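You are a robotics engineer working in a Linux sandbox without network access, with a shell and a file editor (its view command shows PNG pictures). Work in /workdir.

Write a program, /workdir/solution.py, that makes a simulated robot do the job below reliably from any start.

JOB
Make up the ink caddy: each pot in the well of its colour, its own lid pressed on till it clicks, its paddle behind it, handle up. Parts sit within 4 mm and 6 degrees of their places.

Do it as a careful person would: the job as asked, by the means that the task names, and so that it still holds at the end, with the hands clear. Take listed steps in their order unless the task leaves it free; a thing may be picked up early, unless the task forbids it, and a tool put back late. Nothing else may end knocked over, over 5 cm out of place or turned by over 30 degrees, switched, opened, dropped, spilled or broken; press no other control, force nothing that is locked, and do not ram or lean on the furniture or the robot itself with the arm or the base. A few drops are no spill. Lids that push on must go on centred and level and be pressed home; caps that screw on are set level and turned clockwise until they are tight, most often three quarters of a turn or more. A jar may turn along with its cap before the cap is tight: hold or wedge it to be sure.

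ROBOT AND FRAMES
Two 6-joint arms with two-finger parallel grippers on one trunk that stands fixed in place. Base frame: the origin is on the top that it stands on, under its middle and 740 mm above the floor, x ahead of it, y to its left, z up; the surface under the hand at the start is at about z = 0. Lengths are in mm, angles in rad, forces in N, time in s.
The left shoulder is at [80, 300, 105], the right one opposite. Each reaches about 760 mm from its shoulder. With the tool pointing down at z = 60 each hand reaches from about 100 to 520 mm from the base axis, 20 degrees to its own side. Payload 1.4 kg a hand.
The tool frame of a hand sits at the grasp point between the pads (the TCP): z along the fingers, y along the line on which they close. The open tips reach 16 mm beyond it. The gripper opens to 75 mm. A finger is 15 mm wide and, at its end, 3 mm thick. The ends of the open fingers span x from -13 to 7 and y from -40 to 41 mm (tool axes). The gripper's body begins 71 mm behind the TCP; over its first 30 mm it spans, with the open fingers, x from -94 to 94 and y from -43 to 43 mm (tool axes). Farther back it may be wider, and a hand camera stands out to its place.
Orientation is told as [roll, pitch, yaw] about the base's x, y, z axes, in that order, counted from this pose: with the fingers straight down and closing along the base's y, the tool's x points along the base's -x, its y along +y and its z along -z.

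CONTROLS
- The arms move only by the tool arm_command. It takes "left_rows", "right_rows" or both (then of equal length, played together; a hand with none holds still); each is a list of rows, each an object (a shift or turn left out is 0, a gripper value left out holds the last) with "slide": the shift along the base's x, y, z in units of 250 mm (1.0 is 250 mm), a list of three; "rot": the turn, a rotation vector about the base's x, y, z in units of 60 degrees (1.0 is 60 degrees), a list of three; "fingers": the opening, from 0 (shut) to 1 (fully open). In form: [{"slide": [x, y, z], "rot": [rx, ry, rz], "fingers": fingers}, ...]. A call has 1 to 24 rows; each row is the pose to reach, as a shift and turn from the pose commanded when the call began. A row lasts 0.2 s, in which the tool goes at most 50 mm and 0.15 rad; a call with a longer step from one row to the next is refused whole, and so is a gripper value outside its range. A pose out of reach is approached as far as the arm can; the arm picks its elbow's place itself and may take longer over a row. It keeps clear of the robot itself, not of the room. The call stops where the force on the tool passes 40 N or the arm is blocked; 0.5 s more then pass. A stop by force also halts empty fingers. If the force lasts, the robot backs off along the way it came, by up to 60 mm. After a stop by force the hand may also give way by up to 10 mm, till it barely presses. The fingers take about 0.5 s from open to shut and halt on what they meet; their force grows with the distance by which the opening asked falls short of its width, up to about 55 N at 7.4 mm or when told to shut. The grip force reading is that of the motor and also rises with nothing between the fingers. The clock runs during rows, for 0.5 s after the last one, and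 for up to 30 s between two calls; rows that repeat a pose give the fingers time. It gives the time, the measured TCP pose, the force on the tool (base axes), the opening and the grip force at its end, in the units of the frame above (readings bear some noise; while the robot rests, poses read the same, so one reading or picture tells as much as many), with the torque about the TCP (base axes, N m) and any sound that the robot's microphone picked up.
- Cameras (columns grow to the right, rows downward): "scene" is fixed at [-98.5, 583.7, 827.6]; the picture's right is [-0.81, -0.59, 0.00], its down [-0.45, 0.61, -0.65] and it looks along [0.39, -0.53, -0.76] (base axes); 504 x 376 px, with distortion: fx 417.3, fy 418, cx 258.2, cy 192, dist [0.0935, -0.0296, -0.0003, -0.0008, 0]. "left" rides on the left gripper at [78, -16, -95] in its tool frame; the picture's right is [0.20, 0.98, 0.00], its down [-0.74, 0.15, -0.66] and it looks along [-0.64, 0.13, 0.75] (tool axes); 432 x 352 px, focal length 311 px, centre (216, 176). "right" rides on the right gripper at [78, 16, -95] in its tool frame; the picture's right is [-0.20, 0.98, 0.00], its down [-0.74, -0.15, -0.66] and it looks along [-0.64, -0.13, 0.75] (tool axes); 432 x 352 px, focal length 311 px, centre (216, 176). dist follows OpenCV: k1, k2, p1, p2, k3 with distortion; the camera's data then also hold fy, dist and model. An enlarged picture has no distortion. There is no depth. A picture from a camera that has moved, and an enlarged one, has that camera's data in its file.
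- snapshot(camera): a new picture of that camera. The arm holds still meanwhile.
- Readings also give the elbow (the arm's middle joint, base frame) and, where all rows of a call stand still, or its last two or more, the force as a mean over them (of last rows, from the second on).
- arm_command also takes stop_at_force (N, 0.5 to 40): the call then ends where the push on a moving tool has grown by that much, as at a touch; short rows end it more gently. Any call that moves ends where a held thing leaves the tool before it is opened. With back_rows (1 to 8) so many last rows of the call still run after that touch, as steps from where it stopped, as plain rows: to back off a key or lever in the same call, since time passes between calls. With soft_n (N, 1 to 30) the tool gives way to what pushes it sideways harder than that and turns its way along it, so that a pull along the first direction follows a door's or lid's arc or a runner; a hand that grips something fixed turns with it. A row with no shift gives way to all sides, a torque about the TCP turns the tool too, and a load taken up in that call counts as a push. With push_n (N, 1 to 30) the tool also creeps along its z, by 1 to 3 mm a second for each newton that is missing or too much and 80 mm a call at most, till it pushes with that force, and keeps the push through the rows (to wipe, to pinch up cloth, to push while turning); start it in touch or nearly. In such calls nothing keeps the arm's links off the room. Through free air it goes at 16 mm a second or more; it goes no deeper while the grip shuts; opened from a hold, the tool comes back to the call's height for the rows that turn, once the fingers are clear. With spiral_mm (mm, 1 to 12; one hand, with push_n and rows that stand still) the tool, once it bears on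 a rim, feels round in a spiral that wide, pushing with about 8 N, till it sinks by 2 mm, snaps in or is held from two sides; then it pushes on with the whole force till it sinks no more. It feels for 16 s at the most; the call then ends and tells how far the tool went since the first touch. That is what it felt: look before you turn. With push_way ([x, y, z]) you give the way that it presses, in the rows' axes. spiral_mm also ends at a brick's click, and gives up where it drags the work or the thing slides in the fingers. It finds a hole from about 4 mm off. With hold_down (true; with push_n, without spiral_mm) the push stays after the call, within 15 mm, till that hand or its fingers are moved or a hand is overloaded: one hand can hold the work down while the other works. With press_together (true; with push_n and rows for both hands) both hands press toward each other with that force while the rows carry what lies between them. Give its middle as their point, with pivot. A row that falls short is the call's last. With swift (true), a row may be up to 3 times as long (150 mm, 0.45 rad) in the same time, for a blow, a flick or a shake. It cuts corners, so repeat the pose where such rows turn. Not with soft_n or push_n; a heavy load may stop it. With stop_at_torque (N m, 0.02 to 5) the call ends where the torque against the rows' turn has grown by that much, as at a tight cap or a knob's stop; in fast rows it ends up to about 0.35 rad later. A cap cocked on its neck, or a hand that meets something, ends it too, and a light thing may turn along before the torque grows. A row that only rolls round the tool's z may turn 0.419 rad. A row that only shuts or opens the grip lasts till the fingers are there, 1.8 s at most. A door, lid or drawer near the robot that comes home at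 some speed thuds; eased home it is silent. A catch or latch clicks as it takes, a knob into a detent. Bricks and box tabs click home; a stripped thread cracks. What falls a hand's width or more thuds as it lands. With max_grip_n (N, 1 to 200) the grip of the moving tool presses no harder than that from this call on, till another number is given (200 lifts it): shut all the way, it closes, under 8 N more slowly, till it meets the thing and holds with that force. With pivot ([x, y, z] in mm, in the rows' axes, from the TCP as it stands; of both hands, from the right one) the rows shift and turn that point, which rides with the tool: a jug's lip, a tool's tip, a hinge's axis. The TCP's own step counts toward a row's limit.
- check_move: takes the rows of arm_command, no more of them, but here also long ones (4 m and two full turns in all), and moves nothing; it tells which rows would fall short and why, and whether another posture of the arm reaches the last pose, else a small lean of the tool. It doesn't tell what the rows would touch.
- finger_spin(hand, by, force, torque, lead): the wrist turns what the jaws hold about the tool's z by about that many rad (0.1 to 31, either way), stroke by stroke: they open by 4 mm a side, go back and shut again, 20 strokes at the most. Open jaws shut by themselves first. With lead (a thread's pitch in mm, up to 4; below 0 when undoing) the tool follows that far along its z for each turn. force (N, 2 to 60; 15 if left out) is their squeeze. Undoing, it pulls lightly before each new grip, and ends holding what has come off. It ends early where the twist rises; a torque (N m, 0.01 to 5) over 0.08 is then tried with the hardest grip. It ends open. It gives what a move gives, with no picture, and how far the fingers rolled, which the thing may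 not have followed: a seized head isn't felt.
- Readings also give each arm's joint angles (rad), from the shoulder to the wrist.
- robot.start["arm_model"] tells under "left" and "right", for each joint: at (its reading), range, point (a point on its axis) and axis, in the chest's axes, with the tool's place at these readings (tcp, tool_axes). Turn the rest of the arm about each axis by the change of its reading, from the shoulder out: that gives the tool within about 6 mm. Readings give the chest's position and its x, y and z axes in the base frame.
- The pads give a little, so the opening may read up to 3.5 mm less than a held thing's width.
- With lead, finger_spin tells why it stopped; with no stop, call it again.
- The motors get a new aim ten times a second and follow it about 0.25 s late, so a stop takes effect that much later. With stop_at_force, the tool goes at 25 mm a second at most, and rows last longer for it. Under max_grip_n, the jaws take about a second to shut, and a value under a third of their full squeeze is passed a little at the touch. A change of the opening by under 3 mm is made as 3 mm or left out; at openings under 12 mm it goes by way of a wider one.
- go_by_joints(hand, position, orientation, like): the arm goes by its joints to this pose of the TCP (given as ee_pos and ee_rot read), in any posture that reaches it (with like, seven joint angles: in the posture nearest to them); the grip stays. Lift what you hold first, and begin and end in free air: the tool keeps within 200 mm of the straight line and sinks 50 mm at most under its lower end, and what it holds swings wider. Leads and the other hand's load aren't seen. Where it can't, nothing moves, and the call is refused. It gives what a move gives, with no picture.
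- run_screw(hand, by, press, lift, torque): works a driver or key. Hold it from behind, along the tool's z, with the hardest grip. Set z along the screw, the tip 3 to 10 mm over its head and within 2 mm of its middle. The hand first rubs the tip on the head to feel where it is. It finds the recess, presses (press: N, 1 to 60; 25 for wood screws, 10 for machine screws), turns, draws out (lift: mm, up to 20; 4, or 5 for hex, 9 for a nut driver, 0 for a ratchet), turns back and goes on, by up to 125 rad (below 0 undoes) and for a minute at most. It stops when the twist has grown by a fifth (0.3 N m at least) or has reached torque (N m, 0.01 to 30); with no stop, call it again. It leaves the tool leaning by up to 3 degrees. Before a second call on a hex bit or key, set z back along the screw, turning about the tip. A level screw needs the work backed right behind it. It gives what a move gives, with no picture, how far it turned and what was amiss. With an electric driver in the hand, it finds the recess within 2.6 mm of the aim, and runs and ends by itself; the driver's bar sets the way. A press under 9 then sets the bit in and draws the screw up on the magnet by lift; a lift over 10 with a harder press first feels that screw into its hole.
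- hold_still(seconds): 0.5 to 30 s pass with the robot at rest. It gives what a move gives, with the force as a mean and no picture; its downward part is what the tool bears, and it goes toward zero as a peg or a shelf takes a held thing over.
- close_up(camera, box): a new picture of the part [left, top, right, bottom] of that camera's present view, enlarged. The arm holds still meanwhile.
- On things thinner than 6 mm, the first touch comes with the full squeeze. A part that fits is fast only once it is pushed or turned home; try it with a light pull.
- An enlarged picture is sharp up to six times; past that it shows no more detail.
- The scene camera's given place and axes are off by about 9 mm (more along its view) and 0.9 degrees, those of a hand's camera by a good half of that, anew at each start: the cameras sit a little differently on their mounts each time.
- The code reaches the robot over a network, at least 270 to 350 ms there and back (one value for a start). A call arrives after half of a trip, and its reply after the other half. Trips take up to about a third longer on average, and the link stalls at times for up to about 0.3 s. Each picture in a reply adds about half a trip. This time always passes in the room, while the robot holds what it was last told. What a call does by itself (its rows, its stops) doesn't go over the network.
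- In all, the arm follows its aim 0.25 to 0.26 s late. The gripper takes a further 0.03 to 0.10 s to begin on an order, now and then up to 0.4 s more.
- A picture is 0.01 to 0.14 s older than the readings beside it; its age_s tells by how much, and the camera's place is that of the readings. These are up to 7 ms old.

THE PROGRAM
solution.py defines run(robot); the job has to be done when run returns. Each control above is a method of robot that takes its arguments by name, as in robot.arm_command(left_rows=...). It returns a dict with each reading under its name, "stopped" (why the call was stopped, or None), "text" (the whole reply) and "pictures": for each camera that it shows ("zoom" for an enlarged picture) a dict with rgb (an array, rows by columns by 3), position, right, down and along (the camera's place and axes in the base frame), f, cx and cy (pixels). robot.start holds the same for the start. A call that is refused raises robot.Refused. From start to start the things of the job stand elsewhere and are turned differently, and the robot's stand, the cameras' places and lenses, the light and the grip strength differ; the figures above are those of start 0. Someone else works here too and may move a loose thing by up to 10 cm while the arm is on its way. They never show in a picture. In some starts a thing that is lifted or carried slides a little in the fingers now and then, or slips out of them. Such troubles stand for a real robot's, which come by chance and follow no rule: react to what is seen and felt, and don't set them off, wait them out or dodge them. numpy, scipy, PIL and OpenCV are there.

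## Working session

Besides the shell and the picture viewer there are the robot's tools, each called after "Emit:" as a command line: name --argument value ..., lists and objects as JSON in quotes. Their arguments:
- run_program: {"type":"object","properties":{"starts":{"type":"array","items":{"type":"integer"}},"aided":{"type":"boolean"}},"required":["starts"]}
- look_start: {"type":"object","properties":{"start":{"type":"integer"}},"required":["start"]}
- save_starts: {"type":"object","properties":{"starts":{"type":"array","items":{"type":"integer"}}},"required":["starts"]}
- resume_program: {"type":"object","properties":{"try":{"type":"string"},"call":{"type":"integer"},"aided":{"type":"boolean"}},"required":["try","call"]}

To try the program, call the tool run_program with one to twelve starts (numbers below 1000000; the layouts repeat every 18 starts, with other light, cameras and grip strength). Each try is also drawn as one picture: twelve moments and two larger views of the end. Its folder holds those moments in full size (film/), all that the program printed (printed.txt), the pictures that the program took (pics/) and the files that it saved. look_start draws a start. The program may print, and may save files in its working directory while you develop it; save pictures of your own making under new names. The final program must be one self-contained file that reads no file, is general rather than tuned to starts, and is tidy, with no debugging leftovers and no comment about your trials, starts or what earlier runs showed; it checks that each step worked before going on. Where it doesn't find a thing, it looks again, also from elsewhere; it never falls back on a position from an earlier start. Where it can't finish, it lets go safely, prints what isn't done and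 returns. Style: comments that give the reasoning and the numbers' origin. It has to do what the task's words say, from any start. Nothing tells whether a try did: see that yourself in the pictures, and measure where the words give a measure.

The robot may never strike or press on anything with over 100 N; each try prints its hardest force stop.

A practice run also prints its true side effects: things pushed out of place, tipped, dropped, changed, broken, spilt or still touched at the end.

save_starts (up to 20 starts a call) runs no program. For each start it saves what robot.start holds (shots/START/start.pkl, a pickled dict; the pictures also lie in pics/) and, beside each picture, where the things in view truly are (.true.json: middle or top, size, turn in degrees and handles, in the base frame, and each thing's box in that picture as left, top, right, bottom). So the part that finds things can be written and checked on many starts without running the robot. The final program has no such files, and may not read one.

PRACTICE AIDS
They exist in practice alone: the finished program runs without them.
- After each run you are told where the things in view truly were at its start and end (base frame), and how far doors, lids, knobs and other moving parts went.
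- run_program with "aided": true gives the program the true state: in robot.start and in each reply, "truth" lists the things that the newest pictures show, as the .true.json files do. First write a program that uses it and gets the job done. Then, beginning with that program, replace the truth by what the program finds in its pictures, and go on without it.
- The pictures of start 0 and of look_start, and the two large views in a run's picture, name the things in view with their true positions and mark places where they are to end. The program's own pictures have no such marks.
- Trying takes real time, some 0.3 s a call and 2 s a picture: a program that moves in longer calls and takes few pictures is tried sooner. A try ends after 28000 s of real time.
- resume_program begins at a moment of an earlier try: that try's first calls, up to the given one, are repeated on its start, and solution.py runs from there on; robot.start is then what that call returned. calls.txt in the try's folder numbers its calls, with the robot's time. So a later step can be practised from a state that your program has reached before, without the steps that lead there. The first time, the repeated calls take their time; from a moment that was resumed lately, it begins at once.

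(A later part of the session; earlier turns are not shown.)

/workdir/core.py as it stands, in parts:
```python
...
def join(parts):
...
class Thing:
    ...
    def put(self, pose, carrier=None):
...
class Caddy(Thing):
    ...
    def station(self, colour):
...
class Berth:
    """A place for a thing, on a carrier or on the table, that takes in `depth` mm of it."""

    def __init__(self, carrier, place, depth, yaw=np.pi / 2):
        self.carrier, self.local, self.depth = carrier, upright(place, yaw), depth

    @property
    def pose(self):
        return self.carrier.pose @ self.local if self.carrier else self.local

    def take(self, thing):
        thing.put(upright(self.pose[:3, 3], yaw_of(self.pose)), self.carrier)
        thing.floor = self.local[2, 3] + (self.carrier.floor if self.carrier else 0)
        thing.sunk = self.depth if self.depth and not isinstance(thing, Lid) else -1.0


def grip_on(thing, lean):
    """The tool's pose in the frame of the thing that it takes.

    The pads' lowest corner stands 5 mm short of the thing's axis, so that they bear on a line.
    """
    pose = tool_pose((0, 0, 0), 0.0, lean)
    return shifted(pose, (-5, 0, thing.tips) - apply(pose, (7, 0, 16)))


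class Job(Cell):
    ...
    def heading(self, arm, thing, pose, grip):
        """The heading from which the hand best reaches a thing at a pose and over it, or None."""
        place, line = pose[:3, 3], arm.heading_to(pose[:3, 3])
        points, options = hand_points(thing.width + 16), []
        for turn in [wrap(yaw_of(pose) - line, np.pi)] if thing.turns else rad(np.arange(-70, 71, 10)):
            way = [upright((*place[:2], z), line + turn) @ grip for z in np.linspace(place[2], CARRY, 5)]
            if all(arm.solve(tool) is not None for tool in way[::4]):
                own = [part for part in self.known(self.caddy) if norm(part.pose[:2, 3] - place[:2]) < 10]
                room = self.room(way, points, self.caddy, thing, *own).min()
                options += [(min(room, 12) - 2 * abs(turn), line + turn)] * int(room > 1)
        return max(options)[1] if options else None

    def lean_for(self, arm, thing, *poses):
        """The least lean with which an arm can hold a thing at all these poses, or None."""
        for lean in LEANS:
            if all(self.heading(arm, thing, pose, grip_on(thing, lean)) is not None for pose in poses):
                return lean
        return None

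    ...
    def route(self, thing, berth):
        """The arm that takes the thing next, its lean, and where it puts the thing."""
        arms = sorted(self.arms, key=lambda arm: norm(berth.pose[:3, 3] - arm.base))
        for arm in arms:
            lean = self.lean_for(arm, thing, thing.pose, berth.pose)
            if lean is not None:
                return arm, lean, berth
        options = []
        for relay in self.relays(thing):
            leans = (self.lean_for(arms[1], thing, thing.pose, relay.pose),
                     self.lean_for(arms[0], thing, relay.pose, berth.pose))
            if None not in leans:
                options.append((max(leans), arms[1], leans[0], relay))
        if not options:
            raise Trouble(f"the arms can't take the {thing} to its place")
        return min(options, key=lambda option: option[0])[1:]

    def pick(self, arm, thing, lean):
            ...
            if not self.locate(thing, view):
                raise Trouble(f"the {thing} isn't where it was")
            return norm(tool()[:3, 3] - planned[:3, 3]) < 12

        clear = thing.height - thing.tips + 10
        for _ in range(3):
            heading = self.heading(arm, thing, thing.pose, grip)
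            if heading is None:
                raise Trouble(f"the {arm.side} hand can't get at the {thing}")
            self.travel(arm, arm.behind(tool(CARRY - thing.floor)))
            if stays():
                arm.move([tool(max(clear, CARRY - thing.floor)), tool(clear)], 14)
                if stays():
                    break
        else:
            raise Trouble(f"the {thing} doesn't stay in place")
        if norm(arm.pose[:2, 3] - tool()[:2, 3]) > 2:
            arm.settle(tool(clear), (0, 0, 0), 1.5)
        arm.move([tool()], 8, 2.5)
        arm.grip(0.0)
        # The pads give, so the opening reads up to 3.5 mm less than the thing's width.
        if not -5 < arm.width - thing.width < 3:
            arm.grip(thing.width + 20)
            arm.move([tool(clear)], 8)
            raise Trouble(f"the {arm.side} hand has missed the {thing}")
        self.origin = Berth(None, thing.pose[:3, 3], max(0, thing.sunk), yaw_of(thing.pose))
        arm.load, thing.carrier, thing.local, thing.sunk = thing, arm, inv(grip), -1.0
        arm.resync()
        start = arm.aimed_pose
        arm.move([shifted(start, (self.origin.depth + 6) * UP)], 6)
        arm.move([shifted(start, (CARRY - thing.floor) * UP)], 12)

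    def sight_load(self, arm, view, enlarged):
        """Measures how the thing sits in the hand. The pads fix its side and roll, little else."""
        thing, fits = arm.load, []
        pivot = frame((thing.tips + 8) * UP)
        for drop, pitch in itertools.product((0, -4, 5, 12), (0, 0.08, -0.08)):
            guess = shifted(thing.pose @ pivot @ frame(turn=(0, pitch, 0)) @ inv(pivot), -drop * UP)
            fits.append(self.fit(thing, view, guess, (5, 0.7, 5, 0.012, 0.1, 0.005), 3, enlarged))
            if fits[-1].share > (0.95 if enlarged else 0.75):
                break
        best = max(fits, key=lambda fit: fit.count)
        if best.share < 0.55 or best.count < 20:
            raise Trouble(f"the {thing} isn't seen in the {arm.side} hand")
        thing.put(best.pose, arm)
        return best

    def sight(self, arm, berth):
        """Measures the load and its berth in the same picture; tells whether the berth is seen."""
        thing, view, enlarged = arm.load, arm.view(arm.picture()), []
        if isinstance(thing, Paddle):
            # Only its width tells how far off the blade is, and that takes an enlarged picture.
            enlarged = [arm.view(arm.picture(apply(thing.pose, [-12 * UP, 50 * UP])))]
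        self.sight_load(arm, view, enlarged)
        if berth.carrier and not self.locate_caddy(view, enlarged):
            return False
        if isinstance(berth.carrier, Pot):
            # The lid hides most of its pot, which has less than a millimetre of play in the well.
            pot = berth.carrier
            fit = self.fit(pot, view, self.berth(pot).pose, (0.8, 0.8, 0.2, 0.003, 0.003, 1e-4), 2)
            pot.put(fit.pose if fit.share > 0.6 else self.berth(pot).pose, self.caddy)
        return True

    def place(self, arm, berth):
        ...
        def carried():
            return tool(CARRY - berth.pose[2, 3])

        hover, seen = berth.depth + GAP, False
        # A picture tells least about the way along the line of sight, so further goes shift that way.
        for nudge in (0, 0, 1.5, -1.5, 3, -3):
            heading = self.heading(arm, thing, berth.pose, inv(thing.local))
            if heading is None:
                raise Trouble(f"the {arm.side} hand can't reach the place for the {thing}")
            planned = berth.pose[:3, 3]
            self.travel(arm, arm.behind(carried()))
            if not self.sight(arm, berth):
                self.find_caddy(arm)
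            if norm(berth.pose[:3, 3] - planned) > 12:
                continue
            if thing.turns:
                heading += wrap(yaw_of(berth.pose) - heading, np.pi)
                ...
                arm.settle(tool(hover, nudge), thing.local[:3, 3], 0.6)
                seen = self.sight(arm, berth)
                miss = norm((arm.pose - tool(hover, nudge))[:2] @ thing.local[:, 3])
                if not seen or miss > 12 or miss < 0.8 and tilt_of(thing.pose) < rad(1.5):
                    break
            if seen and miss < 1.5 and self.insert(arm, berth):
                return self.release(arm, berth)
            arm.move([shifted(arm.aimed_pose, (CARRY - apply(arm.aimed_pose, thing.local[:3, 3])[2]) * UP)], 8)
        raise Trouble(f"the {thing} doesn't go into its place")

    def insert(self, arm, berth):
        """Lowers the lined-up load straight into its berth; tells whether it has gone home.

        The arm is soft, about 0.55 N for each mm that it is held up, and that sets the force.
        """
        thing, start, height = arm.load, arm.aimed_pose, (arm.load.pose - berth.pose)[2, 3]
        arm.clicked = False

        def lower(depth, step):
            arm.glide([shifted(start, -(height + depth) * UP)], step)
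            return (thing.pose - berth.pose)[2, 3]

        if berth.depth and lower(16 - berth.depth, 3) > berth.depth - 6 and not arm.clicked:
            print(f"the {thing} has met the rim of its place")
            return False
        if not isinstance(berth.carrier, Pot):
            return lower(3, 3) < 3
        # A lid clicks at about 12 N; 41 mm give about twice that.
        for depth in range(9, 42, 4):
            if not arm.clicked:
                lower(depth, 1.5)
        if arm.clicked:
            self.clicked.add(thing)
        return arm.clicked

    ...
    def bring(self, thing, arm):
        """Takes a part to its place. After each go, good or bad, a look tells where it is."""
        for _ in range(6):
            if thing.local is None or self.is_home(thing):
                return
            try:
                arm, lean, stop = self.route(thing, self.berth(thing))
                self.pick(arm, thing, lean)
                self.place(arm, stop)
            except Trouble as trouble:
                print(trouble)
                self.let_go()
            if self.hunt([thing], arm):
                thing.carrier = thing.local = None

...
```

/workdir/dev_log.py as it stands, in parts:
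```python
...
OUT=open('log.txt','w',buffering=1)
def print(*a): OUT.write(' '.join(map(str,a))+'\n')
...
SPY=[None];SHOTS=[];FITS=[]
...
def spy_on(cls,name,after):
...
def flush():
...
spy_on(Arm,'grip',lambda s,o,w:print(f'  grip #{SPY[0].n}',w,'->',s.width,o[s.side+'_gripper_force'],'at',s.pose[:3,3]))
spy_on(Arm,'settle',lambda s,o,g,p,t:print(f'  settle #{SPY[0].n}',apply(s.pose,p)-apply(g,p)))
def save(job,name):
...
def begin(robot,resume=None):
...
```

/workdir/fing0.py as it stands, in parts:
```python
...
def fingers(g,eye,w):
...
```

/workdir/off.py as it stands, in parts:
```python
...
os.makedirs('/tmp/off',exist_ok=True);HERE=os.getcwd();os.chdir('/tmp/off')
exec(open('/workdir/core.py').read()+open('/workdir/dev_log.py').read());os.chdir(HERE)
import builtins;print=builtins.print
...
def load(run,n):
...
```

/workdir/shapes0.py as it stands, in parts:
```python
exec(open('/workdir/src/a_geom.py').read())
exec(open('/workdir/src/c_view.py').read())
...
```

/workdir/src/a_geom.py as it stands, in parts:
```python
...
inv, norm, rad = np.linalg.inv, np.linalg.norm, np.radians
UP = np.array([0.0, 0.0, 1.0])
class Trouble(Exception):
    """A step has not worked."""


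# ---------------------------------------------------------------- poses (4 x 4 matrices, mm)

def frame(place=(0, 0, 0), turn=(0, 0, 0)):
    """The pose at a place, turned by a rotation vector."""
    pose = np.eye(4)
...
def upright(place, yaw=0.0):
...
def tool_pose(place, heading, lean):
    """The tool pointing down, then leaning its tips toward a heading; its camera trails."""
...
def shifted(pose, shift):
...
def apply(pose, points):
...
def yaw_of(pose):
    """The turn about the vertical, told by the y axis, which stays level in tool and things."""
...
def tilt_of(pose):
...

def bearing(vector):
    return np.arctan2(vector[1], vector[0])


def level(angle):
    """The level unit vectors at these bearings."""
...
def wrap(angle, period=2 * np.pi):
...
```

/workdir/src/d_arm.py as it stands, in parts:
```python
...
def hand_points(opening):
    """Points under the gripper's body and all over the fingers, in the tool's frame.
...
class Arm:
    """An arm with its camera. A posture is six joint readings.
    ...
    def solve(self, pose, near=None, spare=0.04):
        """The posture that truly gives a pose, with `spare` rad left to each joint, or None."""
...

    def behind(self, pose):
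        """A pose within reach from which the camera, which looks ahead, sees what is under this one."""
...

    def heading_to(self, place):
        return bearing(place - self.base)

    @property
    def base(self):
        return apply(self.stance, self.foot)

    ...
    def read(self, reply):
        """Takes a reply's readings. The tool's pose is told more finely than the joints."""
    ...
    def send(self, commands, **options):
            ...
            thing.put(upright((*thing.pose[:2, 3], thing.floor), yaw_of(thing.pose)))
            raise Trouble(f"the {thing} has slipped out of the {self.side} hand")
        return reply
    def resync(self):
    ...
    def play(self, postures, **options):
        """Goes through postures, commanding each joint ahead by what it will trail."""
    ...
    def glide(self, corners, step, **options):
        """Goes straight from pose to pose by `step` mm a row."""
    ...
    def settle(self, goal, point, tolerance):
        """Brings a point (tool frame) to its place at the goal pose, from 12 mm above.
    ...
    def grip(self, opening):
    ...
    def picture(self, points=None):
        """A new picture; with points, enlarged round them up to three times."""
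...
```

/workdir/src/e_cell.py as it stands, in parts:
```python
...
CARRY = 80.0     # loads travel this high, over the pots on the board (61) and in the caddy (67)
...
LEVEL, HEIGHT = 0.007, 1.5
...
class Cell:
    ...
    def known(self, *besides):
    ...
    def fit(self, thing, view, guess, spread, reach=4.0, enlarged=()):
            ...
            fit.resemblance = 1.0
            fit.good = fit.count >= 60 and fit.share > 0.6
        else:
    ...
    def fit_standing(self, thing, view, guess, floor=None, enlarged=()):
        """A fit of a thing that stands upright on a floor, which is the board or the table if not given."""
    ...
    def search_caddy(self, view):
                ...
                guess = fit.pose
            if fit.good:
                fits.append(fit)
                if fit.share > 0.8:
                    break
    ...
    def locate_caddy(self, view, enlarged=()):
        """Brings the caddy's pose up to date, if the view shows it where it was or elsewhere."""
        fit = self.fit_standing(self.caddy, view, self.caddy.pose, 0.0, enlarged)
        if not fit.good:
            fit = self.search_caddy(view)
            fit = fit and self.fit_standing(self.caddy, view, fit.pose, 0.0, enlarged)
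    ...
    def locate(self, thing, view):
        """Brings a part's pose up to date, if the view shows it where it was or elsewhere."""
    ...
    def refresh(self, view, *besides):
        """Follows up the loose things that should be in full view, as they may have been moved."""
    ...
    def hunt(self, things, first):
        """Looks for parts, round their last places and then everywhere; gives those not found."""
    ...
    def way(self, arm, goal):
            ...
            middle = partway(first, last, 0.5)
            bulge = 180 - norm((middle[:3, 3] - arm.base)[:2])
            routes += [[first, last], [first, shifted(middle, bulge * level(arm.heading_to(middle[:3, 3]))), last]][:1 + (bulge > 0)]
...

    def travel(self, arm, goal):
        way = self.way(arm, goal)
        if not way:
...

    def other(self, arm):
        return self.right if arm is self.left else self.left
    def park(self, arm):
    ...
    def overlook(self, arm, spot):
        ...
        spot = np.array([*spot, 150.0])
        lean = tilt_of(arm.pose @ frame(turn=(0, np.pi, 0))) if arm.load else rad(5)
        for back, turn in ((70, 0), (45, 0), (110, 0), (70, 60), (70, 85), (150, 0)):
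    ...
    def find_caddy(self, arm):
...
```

```bash
cd /workdir && cat > src/f_job.py <<'E'


# ---------------------------------------------------------------- the job

GAP = 10.0     # a load is lined up this far over the mouth that it is to enter
STEADY = 480   # farther from its foot than this, an arm lands a millimetre or two off
# Leaning gives reach, and lifts the fingers' base over the paddles. Past 30 degrees the fingers
# hide a paddle's blade from the camera.
LEANS = rad([10, 14, 18, 22, 26, 30, 5, 0])


class Berth:
    """A place for a thing, on a carrier or on the table, that takes in `depth` mm of it."""

    def __init__(self, carrier, place, depth, yaw=np.pi / 2):
        self.carrier, self.local, self.depth = carrier, upright(place, yaw), depth

    @property
    def pose(self):
        return self.carrier.pose @ self.local if self.carrier else self.local

    def take(self, thing):
        thing.carrier, thing.local = self.carrier, self.local
        thing.floor = self.local[2, 3] + (self.carrier.floor if self.carrier else 0)
        thing.sunk = self.depth if self.depth and not isinstance(thing, Lid) else -1.0


def grip_on(thing, lean):
    """The tool's pose in the frame of the thing that it takes.

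    The pads' lowest corner stands 5 mm short of the thing's axis, so that they bear on a line.
    """
    pose = tool_pose((0, 0, 0), 0.0, lean)
    return shifted(pose, (-5, 0, thing.tips) - apply(pose, (7, 0, 16)))


def hold_of(arm):
    """The tool's pose in the frame of its load's berth.

    The tool keeps its lean for as long as that leaves the load within its slant of upright.
    """
    held, slant = inv(arm.load.local), arm.load.slant
    return frame(turn=(0, np.clip(lean_of(held) - lean_of(arm.aimed_pose), -slant, slant), 0)) @ held


class Job(Cell):
    """The steps of the job. `origin` is where the last load was taken from."""

    def __init__(self, robot):
        super().__init__(robot)
        self.failures, self.clicked, self.origin = (Trouble, robot.Refused), set(), None

    def berth(self, thing):
        caddy = self.caddy
        x = caddy.station(thing.colour)
        if isinstance(thing, Pot):
            return Berth(caddy, (x, caddy.WELL_Y, caddy.DECK - caddy.WELL), caddy.WELL)
        if isinstance(thing, Lid):
            return Berth(self.pots[self.lids.index(thing)], (0, 0, 41), 11.0)
        return Berth(caddy, (x, caddy.SLOT_Y, caddy.RAIL - caddy.SLOT), caddy.SLOT)

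    def is_home(self, thing):
        """Whether a part is in its berth, which then holds it to within 2 mm and 4 degrees."""
        berth = self.berth(thing)
        return (thing.carrier is berth.carrier and norm((thing.local - berth.local)[:3, 3]) < 9
                and (thing in self.clicked or not isinstance(thing, Lid)))

    def heading(self, arm, thing, pose, grip, spare=0.06):
        """The heading from which the hand best reaches a thing at a pose and over it, or None."""
        place, line = pose[:3, 3], arm.heading_to(pose[:3, 3])
        own = [part for part in self.known(self.caddy) if norm(part.pose[:2, 3] - place[:2]) < 10]
        points, options = hand_points(thing.width + 16), []
        for turn in [wrap(yaw_of(pose) - line, np.pi)] if thing.turns else rad(np.arange(-90, 91, 10)):
            way = [upright((*place[:2], z), line + turn) @ grip for z in np.linspace(place[2], CARRY, 5)]
            if all(arm.solve(tool, spare=spare) is not None for tool in way[::4]):
                room = self.room(way, points, self.caddy, thing, *own).min()
                # Room comes first; each rad of turn off the arm's line is worth 3 mm of it.
                if room > 50 * spare - 1:
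                    options.append((min(room, 10) - 3 * abs(turn), line + turn))
        return max(options)[1] if options else None

    def lean_for(self, arm, thing, *poses):
        """The least lean with which an arm can hold a thing at all these poses, or None."""
        for lean in LEANS:
            if all(self.heading(arm, thing, pose, grip_on(thing, lean)) is not None for pose in poses):
                return lean
        return None

    def relays(self, thing):
        """Places at which one arm can leave a thing for the other: free slots, or the table."""
        if isinstance(thing, Paddle):
            slots = [self.berth(paddle) for paddle in self.paddles]
            relays = [slot for slot in slots if self.room([slot.pose], [20 * UP], self.caddy, thing)[0] > 15]
        else:
            spots = [Berth(None, (x, y, 0), 0.0) for x in (190, 170, 150) for y in (0, -50, 50)]
            relays = [spot for spot in spots if self.room([spot.pose], [10 * UP], thing)[0] > 70]
        return sorted(relays, key=lambda relay: max(arm.reach(relay.pose) for arm in self.arms))

    def route(self, thing, berth):
        """The arm that takes the thing next, its lean, and where it puts the thing."""
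        near, far = sorted(self.arms, key=lambda arm: arm.reach(berth.pose))
        stops = [(far, relay) for relay in self.relays(thing) if norm((relay.pose - thing.pose)[:2, 3]) > 20]
        stops.insert(0 if far.reach(berth.pose) < STEADY else len(stops), (far, berth))
        for arm, stop in [(near, berth)] + stops:
            lean = self.lean_for(arm, thing, thing.pose, stop.pose)
            if lean is not None and (stop is berth or self.lean_for(near, thing, stop.pose, berth.pose) is not None):
                return arm, lean, stop
        raise Trouble(f"the arms can't take the {thing} to its place")

    def pick(self, arm, thing, lean):
        """Looks at a part from afar and from close by, takes it, and lifts it."""
        self.park(self.other(arm))
        grip, arm.opening = grip_on(thing, lean), thing.width + 18

        def tool(lift=0.0):
            # A paddle leans in its holder, so its handle counts, not its foot.
            x, y, _ = apply(thing.pose, (thing.tips + 10) * UP)
            return upright((x, y, thing.pose[2, 3] + lift), heading) @ grip

        def stays():
            planned, view = tool(), arm.view(arm.picture())
            if thing.carrier:
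                self.locate_caddy(view)
            self.refresh(view, thing)
            if not self.locate(thing, view):
                raise Trouble(f"the {thing} isn't seen where it was")
            return norm(tool()[:3, 3] - planned[:3, 3]) < 12

        clear = thing.height - thing.tips + 10
        for _ in range(3):
            heading = self.heading(arm, thing, thing.pose, grip, 0.0)
            if heading is None:
                raise Trouble(f"the {arm.side} hand can't get at the {thing}")
            self.travel(arm, arm.behind(tool(CARRY - thing.floor)))
            if stays():
                arm.move([tool(max(clear, CARRY - thing.floor)), tool(clear)], 14)
                if stays():
                    break
        else:
            raise Trouble(f"the {thing} doesn't stay in place")
        if norm(arm.pose[:2, 3] - tool()[:2, 3]) > 2:
            arm.settle(tool(clear), (0, 0, 0), 1.5)
        arm.move([tool()], 8, 2.5)
        arm.grip(0.0)
        # The pads give, so the opening reads up to 3.5 mm less than the thing's width.
        if not -5 < arm.width - thing.width < 3:
            arm.grip(thing.width + 18)
            arm.move([tool(clear)], 8)
            raise Trouble(f"the {arm.side} hand has missed the {thing}")
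        self.origin = Berth(thing.carrier, thing.local[:3, 3], max(0, thing.sunk), yaw_of(thing.local))
        arm.load, thing.carrier, thing.local, thing.sunk = thing, arm, inv(grip), -1.0
        arm.resync()
        start = arm.aimed_pose
        arm.move([shifted(start, (self.origin.depth + 6) * UP)], 6)
        arm.move([shifted(start, (CARRY - thing.floor) * UP)], 12)

    def sight_load(self, arm, view, enlarged):
        """Measures how the thing sits in the hand. The pads fix its side and roll, little else."""
        thing, pivot = arm.load, frame((arm.load.tips + 8) * UP)
        best = self.fit(thing, view, thing.pose, (4, 0.7, 4, 0.012, thing.slant / 2, 0.005), 3, enlarged)
        enough = 1.15 * best.count
        # It may have slid or swung in the fingers; that is believed if it fits clearly better.
        for drop, pitch in itertools.product((0, -4, 5, 12), (0, 0.08, -0.08)) if best.share < 0.85 else ():
            guess = shifted(thing.pose @ pivot @ frame(turn=(0, pitch, 0)) @ inv(pivot), -drop * UP)
            fit = self.fit(thing, view, guess, (5, 0.7, 5, 0.012, 0.1, 0.005), 3, enlarged)
            if fit.count > enough:
                best, enough = fit, fit.count
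        if best.share < 0.5 or best.count < 18:
            raise Trouble(f"the {thing} isn't seen in the {arm.side} hand")
        thing.put(best.pose, arm)
        return best

    def sight(self, arm, berth):
        """Measures the load and its berth in the same picture; tells whether the berth is seen."""
        thing, view, enlarged = arm.load, arm.view(arm.picture()), []
        if isinstance(thing, Paddle):
            # Only its width tells how far off the blade is, and that takes an enlarged picture.
            enlarged = [arm.view(arm.picture(apply(thing.pose, [-12 * UP, 50 * UP])))]
        self.sight_load(arm, view, enlarged)
        if berth.carrier and not self.locate_caddy(view, enlarged):
            return False
        if isinstance(berth.carrier, Pot):
            # The lid hides most of its pot, which has less than a millimetre of play in the well.
            pot, middle = berth.carrier, self.berth(berth.carrier).pose
            fit = self.fit(pot, view, middle, (0.8, 0.8, 0.2, 0.003, 0.003, 1e-4), 2)
            pot.put(fit.pose if fit.share > 0.6 else middle, self.caddy)
        return True

    def place(self, arm, berth):
        """Carries the load to a berth, lines it up by sight, puts it in and lets go."""
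        thing = arm.load

        def tool(lift, nudge=0.0):
            return upright(berth.pose[:3, 3] + lift * UP + nudge * level(heading), heading) @ hold_of(arm)

        # A picture tells least about the way along the line of sight, so further goes shift that way.
        hover, nudges = berth.depth + GAP, [0, 0, 1.5, -1.5]
        for _ in range(6):
            heading = self.heading(arm, thing, berth.pose, hold_of(arm), -0.05)
            if heading is None:
                raise Trouble(f"the {arm.side} hand can't reach the place for the {thing}")
            planned, high = berth.pose[:3, 3], CARRY - berth.pose[2, 3]
            self.travel(arm, arm.behind(tool(high)))
            if not self.sight(arm, berth):
                self.find_caddy(arm)
                continue
            if norm(berth.pose[:3, 3] - planned) > 12:
                continue
            if thing.turns:
                heading += wrap(yaw_of(berth.pose) - heading, np.pi)
            arm.move([tool(high), tool(hover + 12)], 12)
            for _ in range(4):
                arm.settle(tool(hover, nudges[0]), thing.local[:3, 3], 0.6)
                seen = self.sight(arm, berth)
                miss = norm((arm.pose - tool(hover, nudges[0]))[:2] @ thing.local[:, 3])
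                if not seen or miss > 12 or miss < 0.8 and tilt_of(thing.pose) < thing.slant + rad(1):
                    break
            if seen and miss < 2:
                if self.insert(arm, berth):
                    return self.release(arm, berth)
                nudges.append(nudges.pop(0))
            arm.move([shifted(arm.aimed_pose, (CARRY - apply(arm.aimed_pose, thing.local[:3, 3])[2]) * UP)], 8)
        raise Trouble(f"the {thing} doesn't go into its place")

    def insert(self, arm, berth):
        """Lowers the lined-up load straight into its berth; tells whether it has gone home.

        The arm is soft, about 0.55 N for each mm that it is held up, and that sets the force.
        """
        thing, start, height = arm.load, arm.aimed_pose, (arm.load.pose - berth.pose)[2, 3]
        arm.clicked = False

        def lower(depth, step):
            arm.glide([shifted(start, -(height + depth) * UP)], step)
            return (thing.pose - berth.pose)[2, 3]

        if berth.depth and lower(16 - berth.depth, 3) > berth.depth - 6 and not arm.clicked:
            print(f"the {thing} has met the rim of its place")
            return False
        if not isinstance(berth.carrier, Pot):
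            return lower(3, 3) < 4 or lower(12, 3) < 4
        # A lid clicks at about 12 N; 49 mm give a good twice that.
        for depth in range(13, 50, 4):
            if not arm.clicked:
                lower(depth, 1.5)
        if arm.clicked:
            self.clicked.add(thing)
        return arm.clicked

    def release(self, arm, berth):
        thing, held, arm.load = arm.load, arm.pose, None
        berth.take(thing)
        arm.play([arm.posture] * 2)   # so that the hand doesn't drop as it opens
        arm.grip(thing.width + 10)
        arm.move([shifted(held, (thing.height - thing.tips + 12) * UP)], 8)

    def let_go(self):
        """Puts a load back where it was taken, or at a relay; failing that, down where the hand is."""
        for arm in self.arms:
            for berth in [self.origin] + self.relays(arm.load) if arm.load else ():
                if arm.load:
                    self.attempt(self.place, arm, berth)
            if arm.load:
                self.attempt(arm.glide, [shifted(arm.aimed_pose, -arm.load.pose[2, 3] * UP)], 3, stop_at_force=8)
            if arm.load:
                self.attempt(self.release, arm, Berth(None, arm.load.pose[:3, 3], 0.0))

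    def attempt(self, step, *args, **options):
        """Does a step; tells whether it has worked, and prints why not."""
        try:
            step(*args, **options)
        except self.failures as failure:
            print(failure)
            return False
        return True

    def carry(self, thing, arm, lean, stop):
        try:
            self.pick(arm, thing, lean)
            self.place(arm, stop)
        except Slip:
            # Over a berth it has most likely dropped into that; the next look will tell.
            for berth in (self.origin, stop):
                if norm((thing.pose - berth.pose)[:2, 3]) < 10:
                    berth.take(thing)
            raise

    def check(self, things, arm):
        """Looks where parts are. Those that are home sit more exactly than a picture tells."""
        for thing in self.hunt(things, arm):
            print(f"the {thing} isn't found")
            thing.carrier = thing.local = None
        for thing in filter(self.is_home, things):
            self.berth(thing).take(thing)

    def bring(self, thing):
        """Takes a part to its place. After each go, good or bad, a look tells where it is."""
        for _ in range(6):
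            if thing.local is None or self.is_home(thing):
                return
            arm, lean, stop = self.route(thing, self.berth(thing))
            if not self.attempt(self.carry, thing, arm, lean, stop):
                self.let_go()
            self.check([thing], arm)

    def work(self):
        """Pots, then lids, then paddles, as on the leaflet; then a look at the whole.

        The farthest places come first: their parts may need a halt on the way, in a free slot.
        """
        for things, arm in ((self.pots, self.left), (self.lids, self.right), (self.paddles, self.right)):
            pairs = sorted(zip(things, self.pots), key=lambda pair: -arm.reach(self.berth(pair[1]).pose))
            for thing, pot in pairs:
                if things is not self.lids or self.is_home(pot):
                    self.attempt(self.bring, thing)
        bare = [pot for pot, lid in zip(self.pots, self.lids) if lid.carrier is not pot]
        self.check(bare + self.lids + self.paddles, self.right)

    def undone(self):
        return [thing for thing in self.parts if not self.is_home(thing)]


def run(robot):
    job = Job(robot)
    if job.attempt(job.survey):
        for _ in range(2):
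            if job.undone():
                job.attempt(job.work)
    job.let_go()
    for arm in job.arms:
        job.attempt(job.park, arm)
    undone = ", ".join(map(str, job.undone()))
    print(f"not done: {undone}" if undone else "the caddy is made up")
E
python3 - <<'E'
def sub(path, old, new, count=1):
    s=open(path).read(); assert s.count(old)>=1,(path,old); open(path,'w').write(s.replace(old,new,count))
A='/workdir/src/a_geom.py'
sub(A,'''    """A step has not worked."""

''','''    """A step has not worked."""


class Slip(Trouble):
    """A load has left the fingers."""

''')
sub(A,'''def bearing(vector):''','''def lean_of(tool):
    return np.arctan2(tool[:3, 2] @ level(yaw_of(tool)), -tool[2, 2])


def bearing(vector):''')
D='/workdir/src/d_arm.py'
sub(D,'raise Trouble(f"the {thing} has slipped','raise Slip(f"the {thing} has slipped')
sub(D,'''    @property
    def base(self):''','''    def reach(self, pose):
        return norm((pose[:3, 3] - self.base)[:2])

    @property
    def base(self):''')
F='/workdir/src/e_cell.py'
sub(F,'lean = tilt_of(arm.pose @ frame(turn=(0, np.pi, 0))) if arm.load','lean = lean_of(arm.pose) if arm.load')
sub(F,'bulge = 180 - norm((middle[:3, 3] - arm.base)[:2])','bulge = 180 - arm.reach(middle)')
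sub(F,'fit.good = fit.count >= 60 and fit.share > 0.6','fit.good = fit.count >= 40 and fit.share > 0.55')
sub(F,'''            if fit.good:
                fits.append(fit)
                if fit.share > 0.8:''','''            if fit.count >= 60 and fit.share > 0.6:
                fits.append(fit)
                if fit.share > 0.8:''')
sub(F,'''        fit = self.fit_standing(self.caddy, view, self.caddy.pose, 0.0, enlarged)
        if not fit.good:
''','''        # From one view to the next it may seem 8 mm off, which a wide search takes up first.
        rough = self.fit(self.caddy, view, self.caddy.pose, (10, 10, HEIGHT, LEVEL, LEVEL, 0.02), 12)
        fit = max((self.fit_standing(self.caddy, view, guess, 0.0, enlarged)
                   for guess in (self.caddy.pose, rough.pose)), key=lambda fit: fit.count)
        if not fit.good:
''')
L='/workdir/dev_log.py'
sub(L,"spy_on(Arm,'settle'","""_move=Arm.move
def move(s,corners,*a):
    try: return _move(s,corners,*a)
    except Trouble as e:
        print(f'  held #{SPY[0].n}',(s.pose-corners[-1])[:3,3],'F',np.array(SPY[0].last[s.side+'_wrist_force']),'lean',np.degrees(lean_of(s.pose)).round(),'yaw',np.degrees(yaw_of(s.pose)).round());raise
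Arm.move=move
spy_on(Arm,'settle'""")
open('/workdir/dev6.py','w').write('''_run=run
_Job=Job
def run(robot):
    global Job
    job=begin(robot);Job=lambda r:job
    try: _run(SPY[0])
    except BaseException: traceback.print_exc(file=OUT)
    print('END',SPY[0].n);flush()
''')
E
python3 build.py dev_log.py dev6.py; cat mock2.py
```

```text
1556 lines
from mock import *
import sys,time
for n in (map(int,sys.argv[1:]) if sys.argv[1:] else range(18)):
    r=Mock(n);c=Job(r);r.attach(c);T=truth(n);t0=time.time()
    for a in c.arms: a.move([a.leaning(shifted(a.pose,30*UP))])
    for t in [c.caddy]+c.parts:
        P=tpose(t,T)
        if P is None: continue
        t.put(P);t.floor=P[2,3]
        if isinstance(t,Paddle): t.sunk=31
    c.sight=c.locate=c.locate_caddy=lambda *a:True;c.refresh=lambda *a:None
    def ins(a,b,i=c.insert): r=i(a,b);c.clicked.add(a.load);return True
    c.insert=ins
    for a in c.arms:
        a.view=lambda *k:None
        def grip(o,a=a,g=a.grip): g(o);a.width=max(a.width,cur.width)
        a.grip=grip
        def read(r,a=a,g=a.read): g(r);a.width=max(a.width,a.load.width if a.load else 0)
        a.read=read
    out=[];route=c.route
    def rt(t,b):
        x=route(t,b);out[-1]+=f" {x[0].side[0]}{np.degrees(x[1]):.0f}";return x
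    c.route=rt
    for group,arm in ((c.pots,c.left),(c.lids,c.right),(c.paddles,c.right)):
        for cur in sorted(group,key=lambda t:-norm(c.berth(c.pots[COLOURS.index(t.colour)]).pose[:3,3]-arm.base)):
            if cur.local is None or isinstance(cur,Lid) and c.berth(cur).carrier.carrier is None: continue
            out.append(cur.colour[:3])
            try: c.bring(cur,arm)
            except Trouble as e:
                out[-1]+=f' !!{e}'
                for a in c.arms: a.load=None
                cur.put(c.berth(cur).pose,c.berth(cur).carrier)
        out.append('\n')
    print(n,c.caddy.pose[:2,3],r.calls,r.rows,round(time.time()-t0),'\n',','.join(out))
```

```bash
cd /workdir && sed -i 's/try: c.bring(cur,arm)/try: c.bring(cur)/' mock2.py && (timeout 570 python3 mock2.py 0 1 2 3 4 5 6 7 8 > /tmp/m1.txt 2>&1 & timeout 570 python3 mock2.py 9 10 11 12 13 14 15 16 17 > /tmp/m2.txt 2>&1; wait); cat /tmp/m1.txt /tmp/m2.txt | tr -d '\n' | sed -E 's/([0-9]+ \[)/\n\1/g' | cut -c1-330
```

```text
Traceback (most recent call last):  File "/workdir/mock2.py", line 4, in <module>    r=Mock(n);c=Job(r);r.attach(c);T=truth(n);t0=time.time()                ~~~^^^  File "/workdir/core.py", line 1171, in __init__    self.failures, self.clicked, self.origin = (Trouble, robot.Refused), set(), None                                  
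```

```bash
cd /workdir && sed -i 's/^from mock import \*/from mock import *\nMock.Refused=ValueError/' mock2.py && (timeout 570 python3 mock2.py 0 1 2 3 4 5 6 7 8 > /tmp/m1.txt 2>&1 & timeout 570 python3 mock2.py 9 10 11 12 13 14 15 16 17 > /tmp/m2.txt 2>&1; wait); cat /tmp/m1.txt /tmp/m2.txt | tr -d '\n' | sed -E 's/([0-9]+ \[)/\n\1/g' | cut -c1-330
```

```text
0 [354.  -8.] 351 2695 27  bla l10 r10,whi l14,red l10,yel l10,blu l10,,blu r10 l10,yel r10,red r10,whi r10,bla r10,,blu r18 l22,yel r18 l22,red r18,whi r10,bla r10,
1 [308. -19.] 310 2313 24  bla l10 r10,whi l10,red l10,yel l10,blu l10,,blu r14,yel r10,red r10,whi r10,bla r10,,blu r14 l18,yel r22,red r14,whi r10,bla r10,
2 [309. -51.] 252 1916 19  bla l10 r10,whi l14,red l10,yel l10,blu l10,,yel r10,red r10,whi r10,,blu r18 l14,yel r18,red r10,bla r10,
3 [369.   6.] 348 2621 29  bla l10 r10,whi l14,red l10,yel l10,blu l10,,blu r10 l10,yel r14,red r10,whi r10,bla r10,,blu r22 l22,yel r22 l22,red r22,whi r14,bla r10,
4 [372.  -2.] 370 2800 29  blu l10 r10,yel l10 r10,red l10,whi l10,bla l10,,bla r10 l10,whi r10 l10,red r10,yel r10,blu r10,,bla r14 l10,whi r26,red r14,yel r10,blu r10,
5 [349.   4.] 347 2633 27  bla l10 r10,whi l14,red l10,yel l10,blu l10,,blu r10 l10,yel r10,red r10,whi r10,bla r10,,blu r18 l18,yel r18 l18,red r18,whi r14,bla r10,the right hand has no clear way to [ 191. -339.  100.]the right hand has no clear way to [ 191. -339.  100.]the right hand has no clear way to [ 191. -339.  100.]the
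6 [325. -46.] 313 2338 32  bla l10 r10,whi l10 r10,red l10,yel l10,blu l10,,blu r10,yel r10,red r10 r10 r10 r10 r10 r10,whi r10,bla r10,,blu r18 l14,yel r18,red r14,whi r10,bla r10,
7 [366. -37.] 352 2699 29  bla l10 r10,whi l10 r10,red l10,yel l10,blu l10,,blu r10 l10,yel r10,red r10,whi r10,bla r10,,blu r30 l18,yel r30,red r18,whi r10,bla r10,
8 [328.   3.] 353 2694 29  bla l10 r10,whi l10,red l10,yel l10,blu l10,,blu r10 l10,yel r10,red r10,whi r10,bla r10,,blu r18 l18,yel r18 l18,red r18,whi r10,bla r10,
9 [348. -46.] 274 2039 20  bla l10 r10,red l10,yel l10,blu l10,,blu r14,yel r10,red r10,bla r10,,blu r22 l18,yel r22,red r14,whi r10,bla r10,
10 [344. -41.] 352 2692 28  bla l10 r10,whi l10 r10,red l10,yel l10,blu l10,,blu r10 l10,yel r10,red r10,whi r10,bla r10,,blu r26 l18,yel r26,red r14,whi r10,bla r10,
11 [335. 105.] 347 2666 25  bla l10,whi l10,red l10,yel l10,blu l10,,blu r10 l10,yel l26,red l26,whi r10,bla r10,,blu r14 l22,yel r14 l22,red r14 l22,whi r26,bla r14,
12 [321.  -7.] 333 2558 28  bla l10 r10,whi l10,red l10,yel l10,blu l10,,blu r10 l10,yel r10,red r10,whi r10,bla r10,,blu r18 l18,yel r26,red r18,whi r10,bla r10,
13 [387.  11.] 372 2880 32  bla l10 r10,whi l14,red l10,yel l10,blu l10,,blu r10 l10,yel r10 l10,red r10,whi r10,bla r10,,blu r30 l22,yel r30 l22,red r30,whi r18,bla r10,
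14 [352. 102.] 350 2701 25  bla l10,whi l10,red l10,yel l10,blu l10,,blu r10 l10,yel l26,red l26,whi r10,bla r10,,blu r14 l22,yel r14 l22,red r14 l22,whi r26,bla r14,
15 [339. -48.] 333 2511 24  bla l10 r10,whi l10 r10,red l10,yel l10,blu l10,,blu r14,yel r10,red r10,whi r10,bla r10,,blu r22 l18,yel r22,red r14,whi r10,bla r10,
16 [375. -10.] 350 2672 27  bla l10 r10,whi l18,red l10,yel l10,blu l10,,blu r10 l10,yel r14,red r10,whi r10,bla r10,,blu r22 l26,yel r22 l26,red r22,whi r14,bla r10,
17 [384. -10.] 350 2683 29  bla l10 r10,whi l18,red l10,yel l10,blu l10,,blu r10 l10,yel r14,red r10,whi r10,bla r10,,blu r22 l26,yel r22 l26,red r22,whi r14,bla r10,
```

```bash
cd /workdir && python3 - <<'E'
def sub(path, old, new, count=1):
    s=open(path).read(); assert s.count(old)>=1,(path,old); open(path,'w').write(s.replace(old,new,count))
def cut(path,a,b,new):
    s=open(path).read();i=s.index(a);j=s.index(b,i);open(path,'w').write(s[:i]+new+s[j:])
D='src/d_arm.py';F='src/e_cell.py';J='src/f_job.py'
cut(D,'    def behind(','    def heading_to','')
cut(F,'    def travel(','    def other(','''    def travel(self, arm, *goals):
        """Goes to the first of these poses to which there is a clear way."""
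        for goal in goals:
            way = arm.solve(goal, spare=0.04 * (goal is not goals[-1]) - 0.1 * (goal is goals[-1])) is not None and self.way(arm, goal)
            if way:
                return arm.move(way)
        raise Trouble(f"the {arm.side} hand has no clear way to {goals[-1][:3, 3].round()}")

    def approach(self, arm, pose):
        """Goes to where the camera, which looks ahead, sees what is under a pose."""
        backed = [shifted(pose, up * UP - back * level(yaw_of(pose))) for back, up in ((45, 0), (45, 30), (25, 0))]
        self.travel(arm, *(goal for goal in backed if arm.solve(goal) is not None), pose)

''')
sub(F,'way = arm.solve(goal, spare=0.04 * (goal is not goals[-1]) - 0.1 * (goal is goals[-1])) is not None and self.way(arm, goal)','way = self.way(arm, goal)')
sub(J,'self.travel(arm, arm.behind(tool(CARRY - thing.floor)))','self.approach(arm, tool(CARRY - thing.floor))')
sub(J,'self.travel(arm, arm.behind(tool(high)))','self.approach(arm, tool(high))')
cut(J,'    def route(','    def pick(','''    def route(self, thing, berth):
        """The arm that takes the thing next, its lean, and where it puts the thing.

        A plan has one leg, or a leg for each arm if that spares them a long stretch.
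        """
        def effort(plan):
            stretch = max(arm.reach(end.pose) for arm, *ends in plan for end in ends)
            return max(stretch, STEADY), len(plan), stretch

        plans = [[(arm, thing, berth)] for arm in self.arms]
        plans += [[(arm, thing, relay), (self.other(arm), relay, berth)] for relay in self.relays(thing)
                  if norm((relay.pose - thing.pose)[:2, 3]) > 20 for arm in self.arms]
        for plan in sorted(plans, key=effort):
            leans = [self.lean_for(arm, thing, start.pose, stop.pose) for arm, start, stop in plan]
            if None not in leans:
                return plan[0][0], leans[0], plan[0][2]
        raise Trouble(f"the arms can't take the {thing} to its place")

''')
sub(J,'''            relays = [slot for slot in slots if self.room([slot.pose], [20 * UP], self.caddy, thing)[0] > 15]
        else:
            spots = [Berth(None, (x, y, 0), 0.0) for x in (190, 170, 150) for y in (0, -50, 50)]
            relays = [spot for spot in spots if self.room([spot.pose], [10 * UP], thing)[0] > 70]
        return sorted(relays, key=lambda relay: max(arm.reach(relay.pose) for arm in self.arms))
''','''            return [slot for slot in slots if self.room([slot.pose], [20 * UP], self.caddy, thing)[0] > 15]
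        spots = [Berth(None, (x, y, 0), 0.0) for x in (190, 170, 150) for y in (0, -50, 50)]
        return [spot for spot in spots if self.room([spot.pose], [10 * UP], thing)[0] > 70]
''')
E
python3 build.py dev_log.py dev6.py; (timeout 570 python3 mock2.py 0 2 4 6 7 > /tmp/m1.txt 2>&1 & timeout 570 python3 mock2.py 10 11 13 14 16 > /tmp/m2.txt 2>&1; wait); cat /tmp/m1.txt /tmp/m2.txt | tr -d '\n' | sed -E 's/([0-9]+ \[)/\n\1/g' | cut -c1-330
```

```text
1560 lines

0 [354.  -8.] 350 2687 22  bla l10 r10,whi l14,red l10,yel l10,blu l10,,blu r10 l10,yel r10,red r10,whi r10,bla r10,,blu r18 l22,yel r18 l22,red r18,whi r10,bla r10,
2 [309. -51.] 252 1916 14  bla l10 r10,whi l14,red l10,yel l10,blu l10,,yel r10,red r10,whi r10,,blu r18 l14,yel r18,red r10,bla r10,
4 [372.  -2.] 363 2775 22  blu l10 r10,yel l10 r10,red l10,whi l10,bla l10,,bla r10 l10,whi r10 l10,red r10,yel r10,blu r10,,bla r14 l10,whi r26,red r14,yel r10,blu r10,
6 [325. -46.] 332 2478 21  bla l10 r10,whi l10 r10,red l10,yel l10,blu l10,,blu r10,yel r10,red r10,whi r10,bla r10,,blu r18 l14,yel r18,red r14,whi r10,bla r10,
7 [366. -37.] 349 2685 22  bla l10 r10,whi l10 r10,red l10,yel l10,blu l10,,blu r10 l10,yel r10,red r10,whi r10,bla r10,,blu r30 l18,yel r30,red r18,whi r10,bla r10,
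10 [344. -41.] 349 2678 23  bla l10 r10,whi l10 r10,red l10,yel l10,blu l10,,blu r10 l10,yel r10,red r10,whi r10,bla r10,,blu r26 l18,yel r26,red r14,whi r10,bla r10,
11 [335. 105.] 384 2961 23  bla l10,whi l10,red l10,yel l10,blu l10,,blu r10 l10,yel r10 l10,red r10 l10,whi r10,bla r10,,blu r14 l22,yel r14 l22,red r14 l22,whi r26,bla r14,
13 [387.  11.] 368 2860 24  bla l10 r10,whi l14,red l10,yel l10,blu l10,,blu r10 l10,yel r10 l10,red r10,whi r10,bla r10,,blu r30 l22,yel r30 l22,red r30,whi r18,bla r10,
14 [352. 102.] 386 2997 24  bla l10,whi l10,red l10,yel l10,blu l10,,blu r10 l10,yel r10 l10,red r10 l10,whi r10,bla r10,,blu r14 l22,yel r14 l22,red r14 l22,whi r26,bla r14,
16 [375. -10.] 347 2657 20  bla l10 r10,whi l18,red l10,yel l10,blu l10,,blu r10 l10,yel r14,red r10,whi r10,bla r10,,blu r22 l26,yel r22 l26,red r22,whi r14,bla r10,
```

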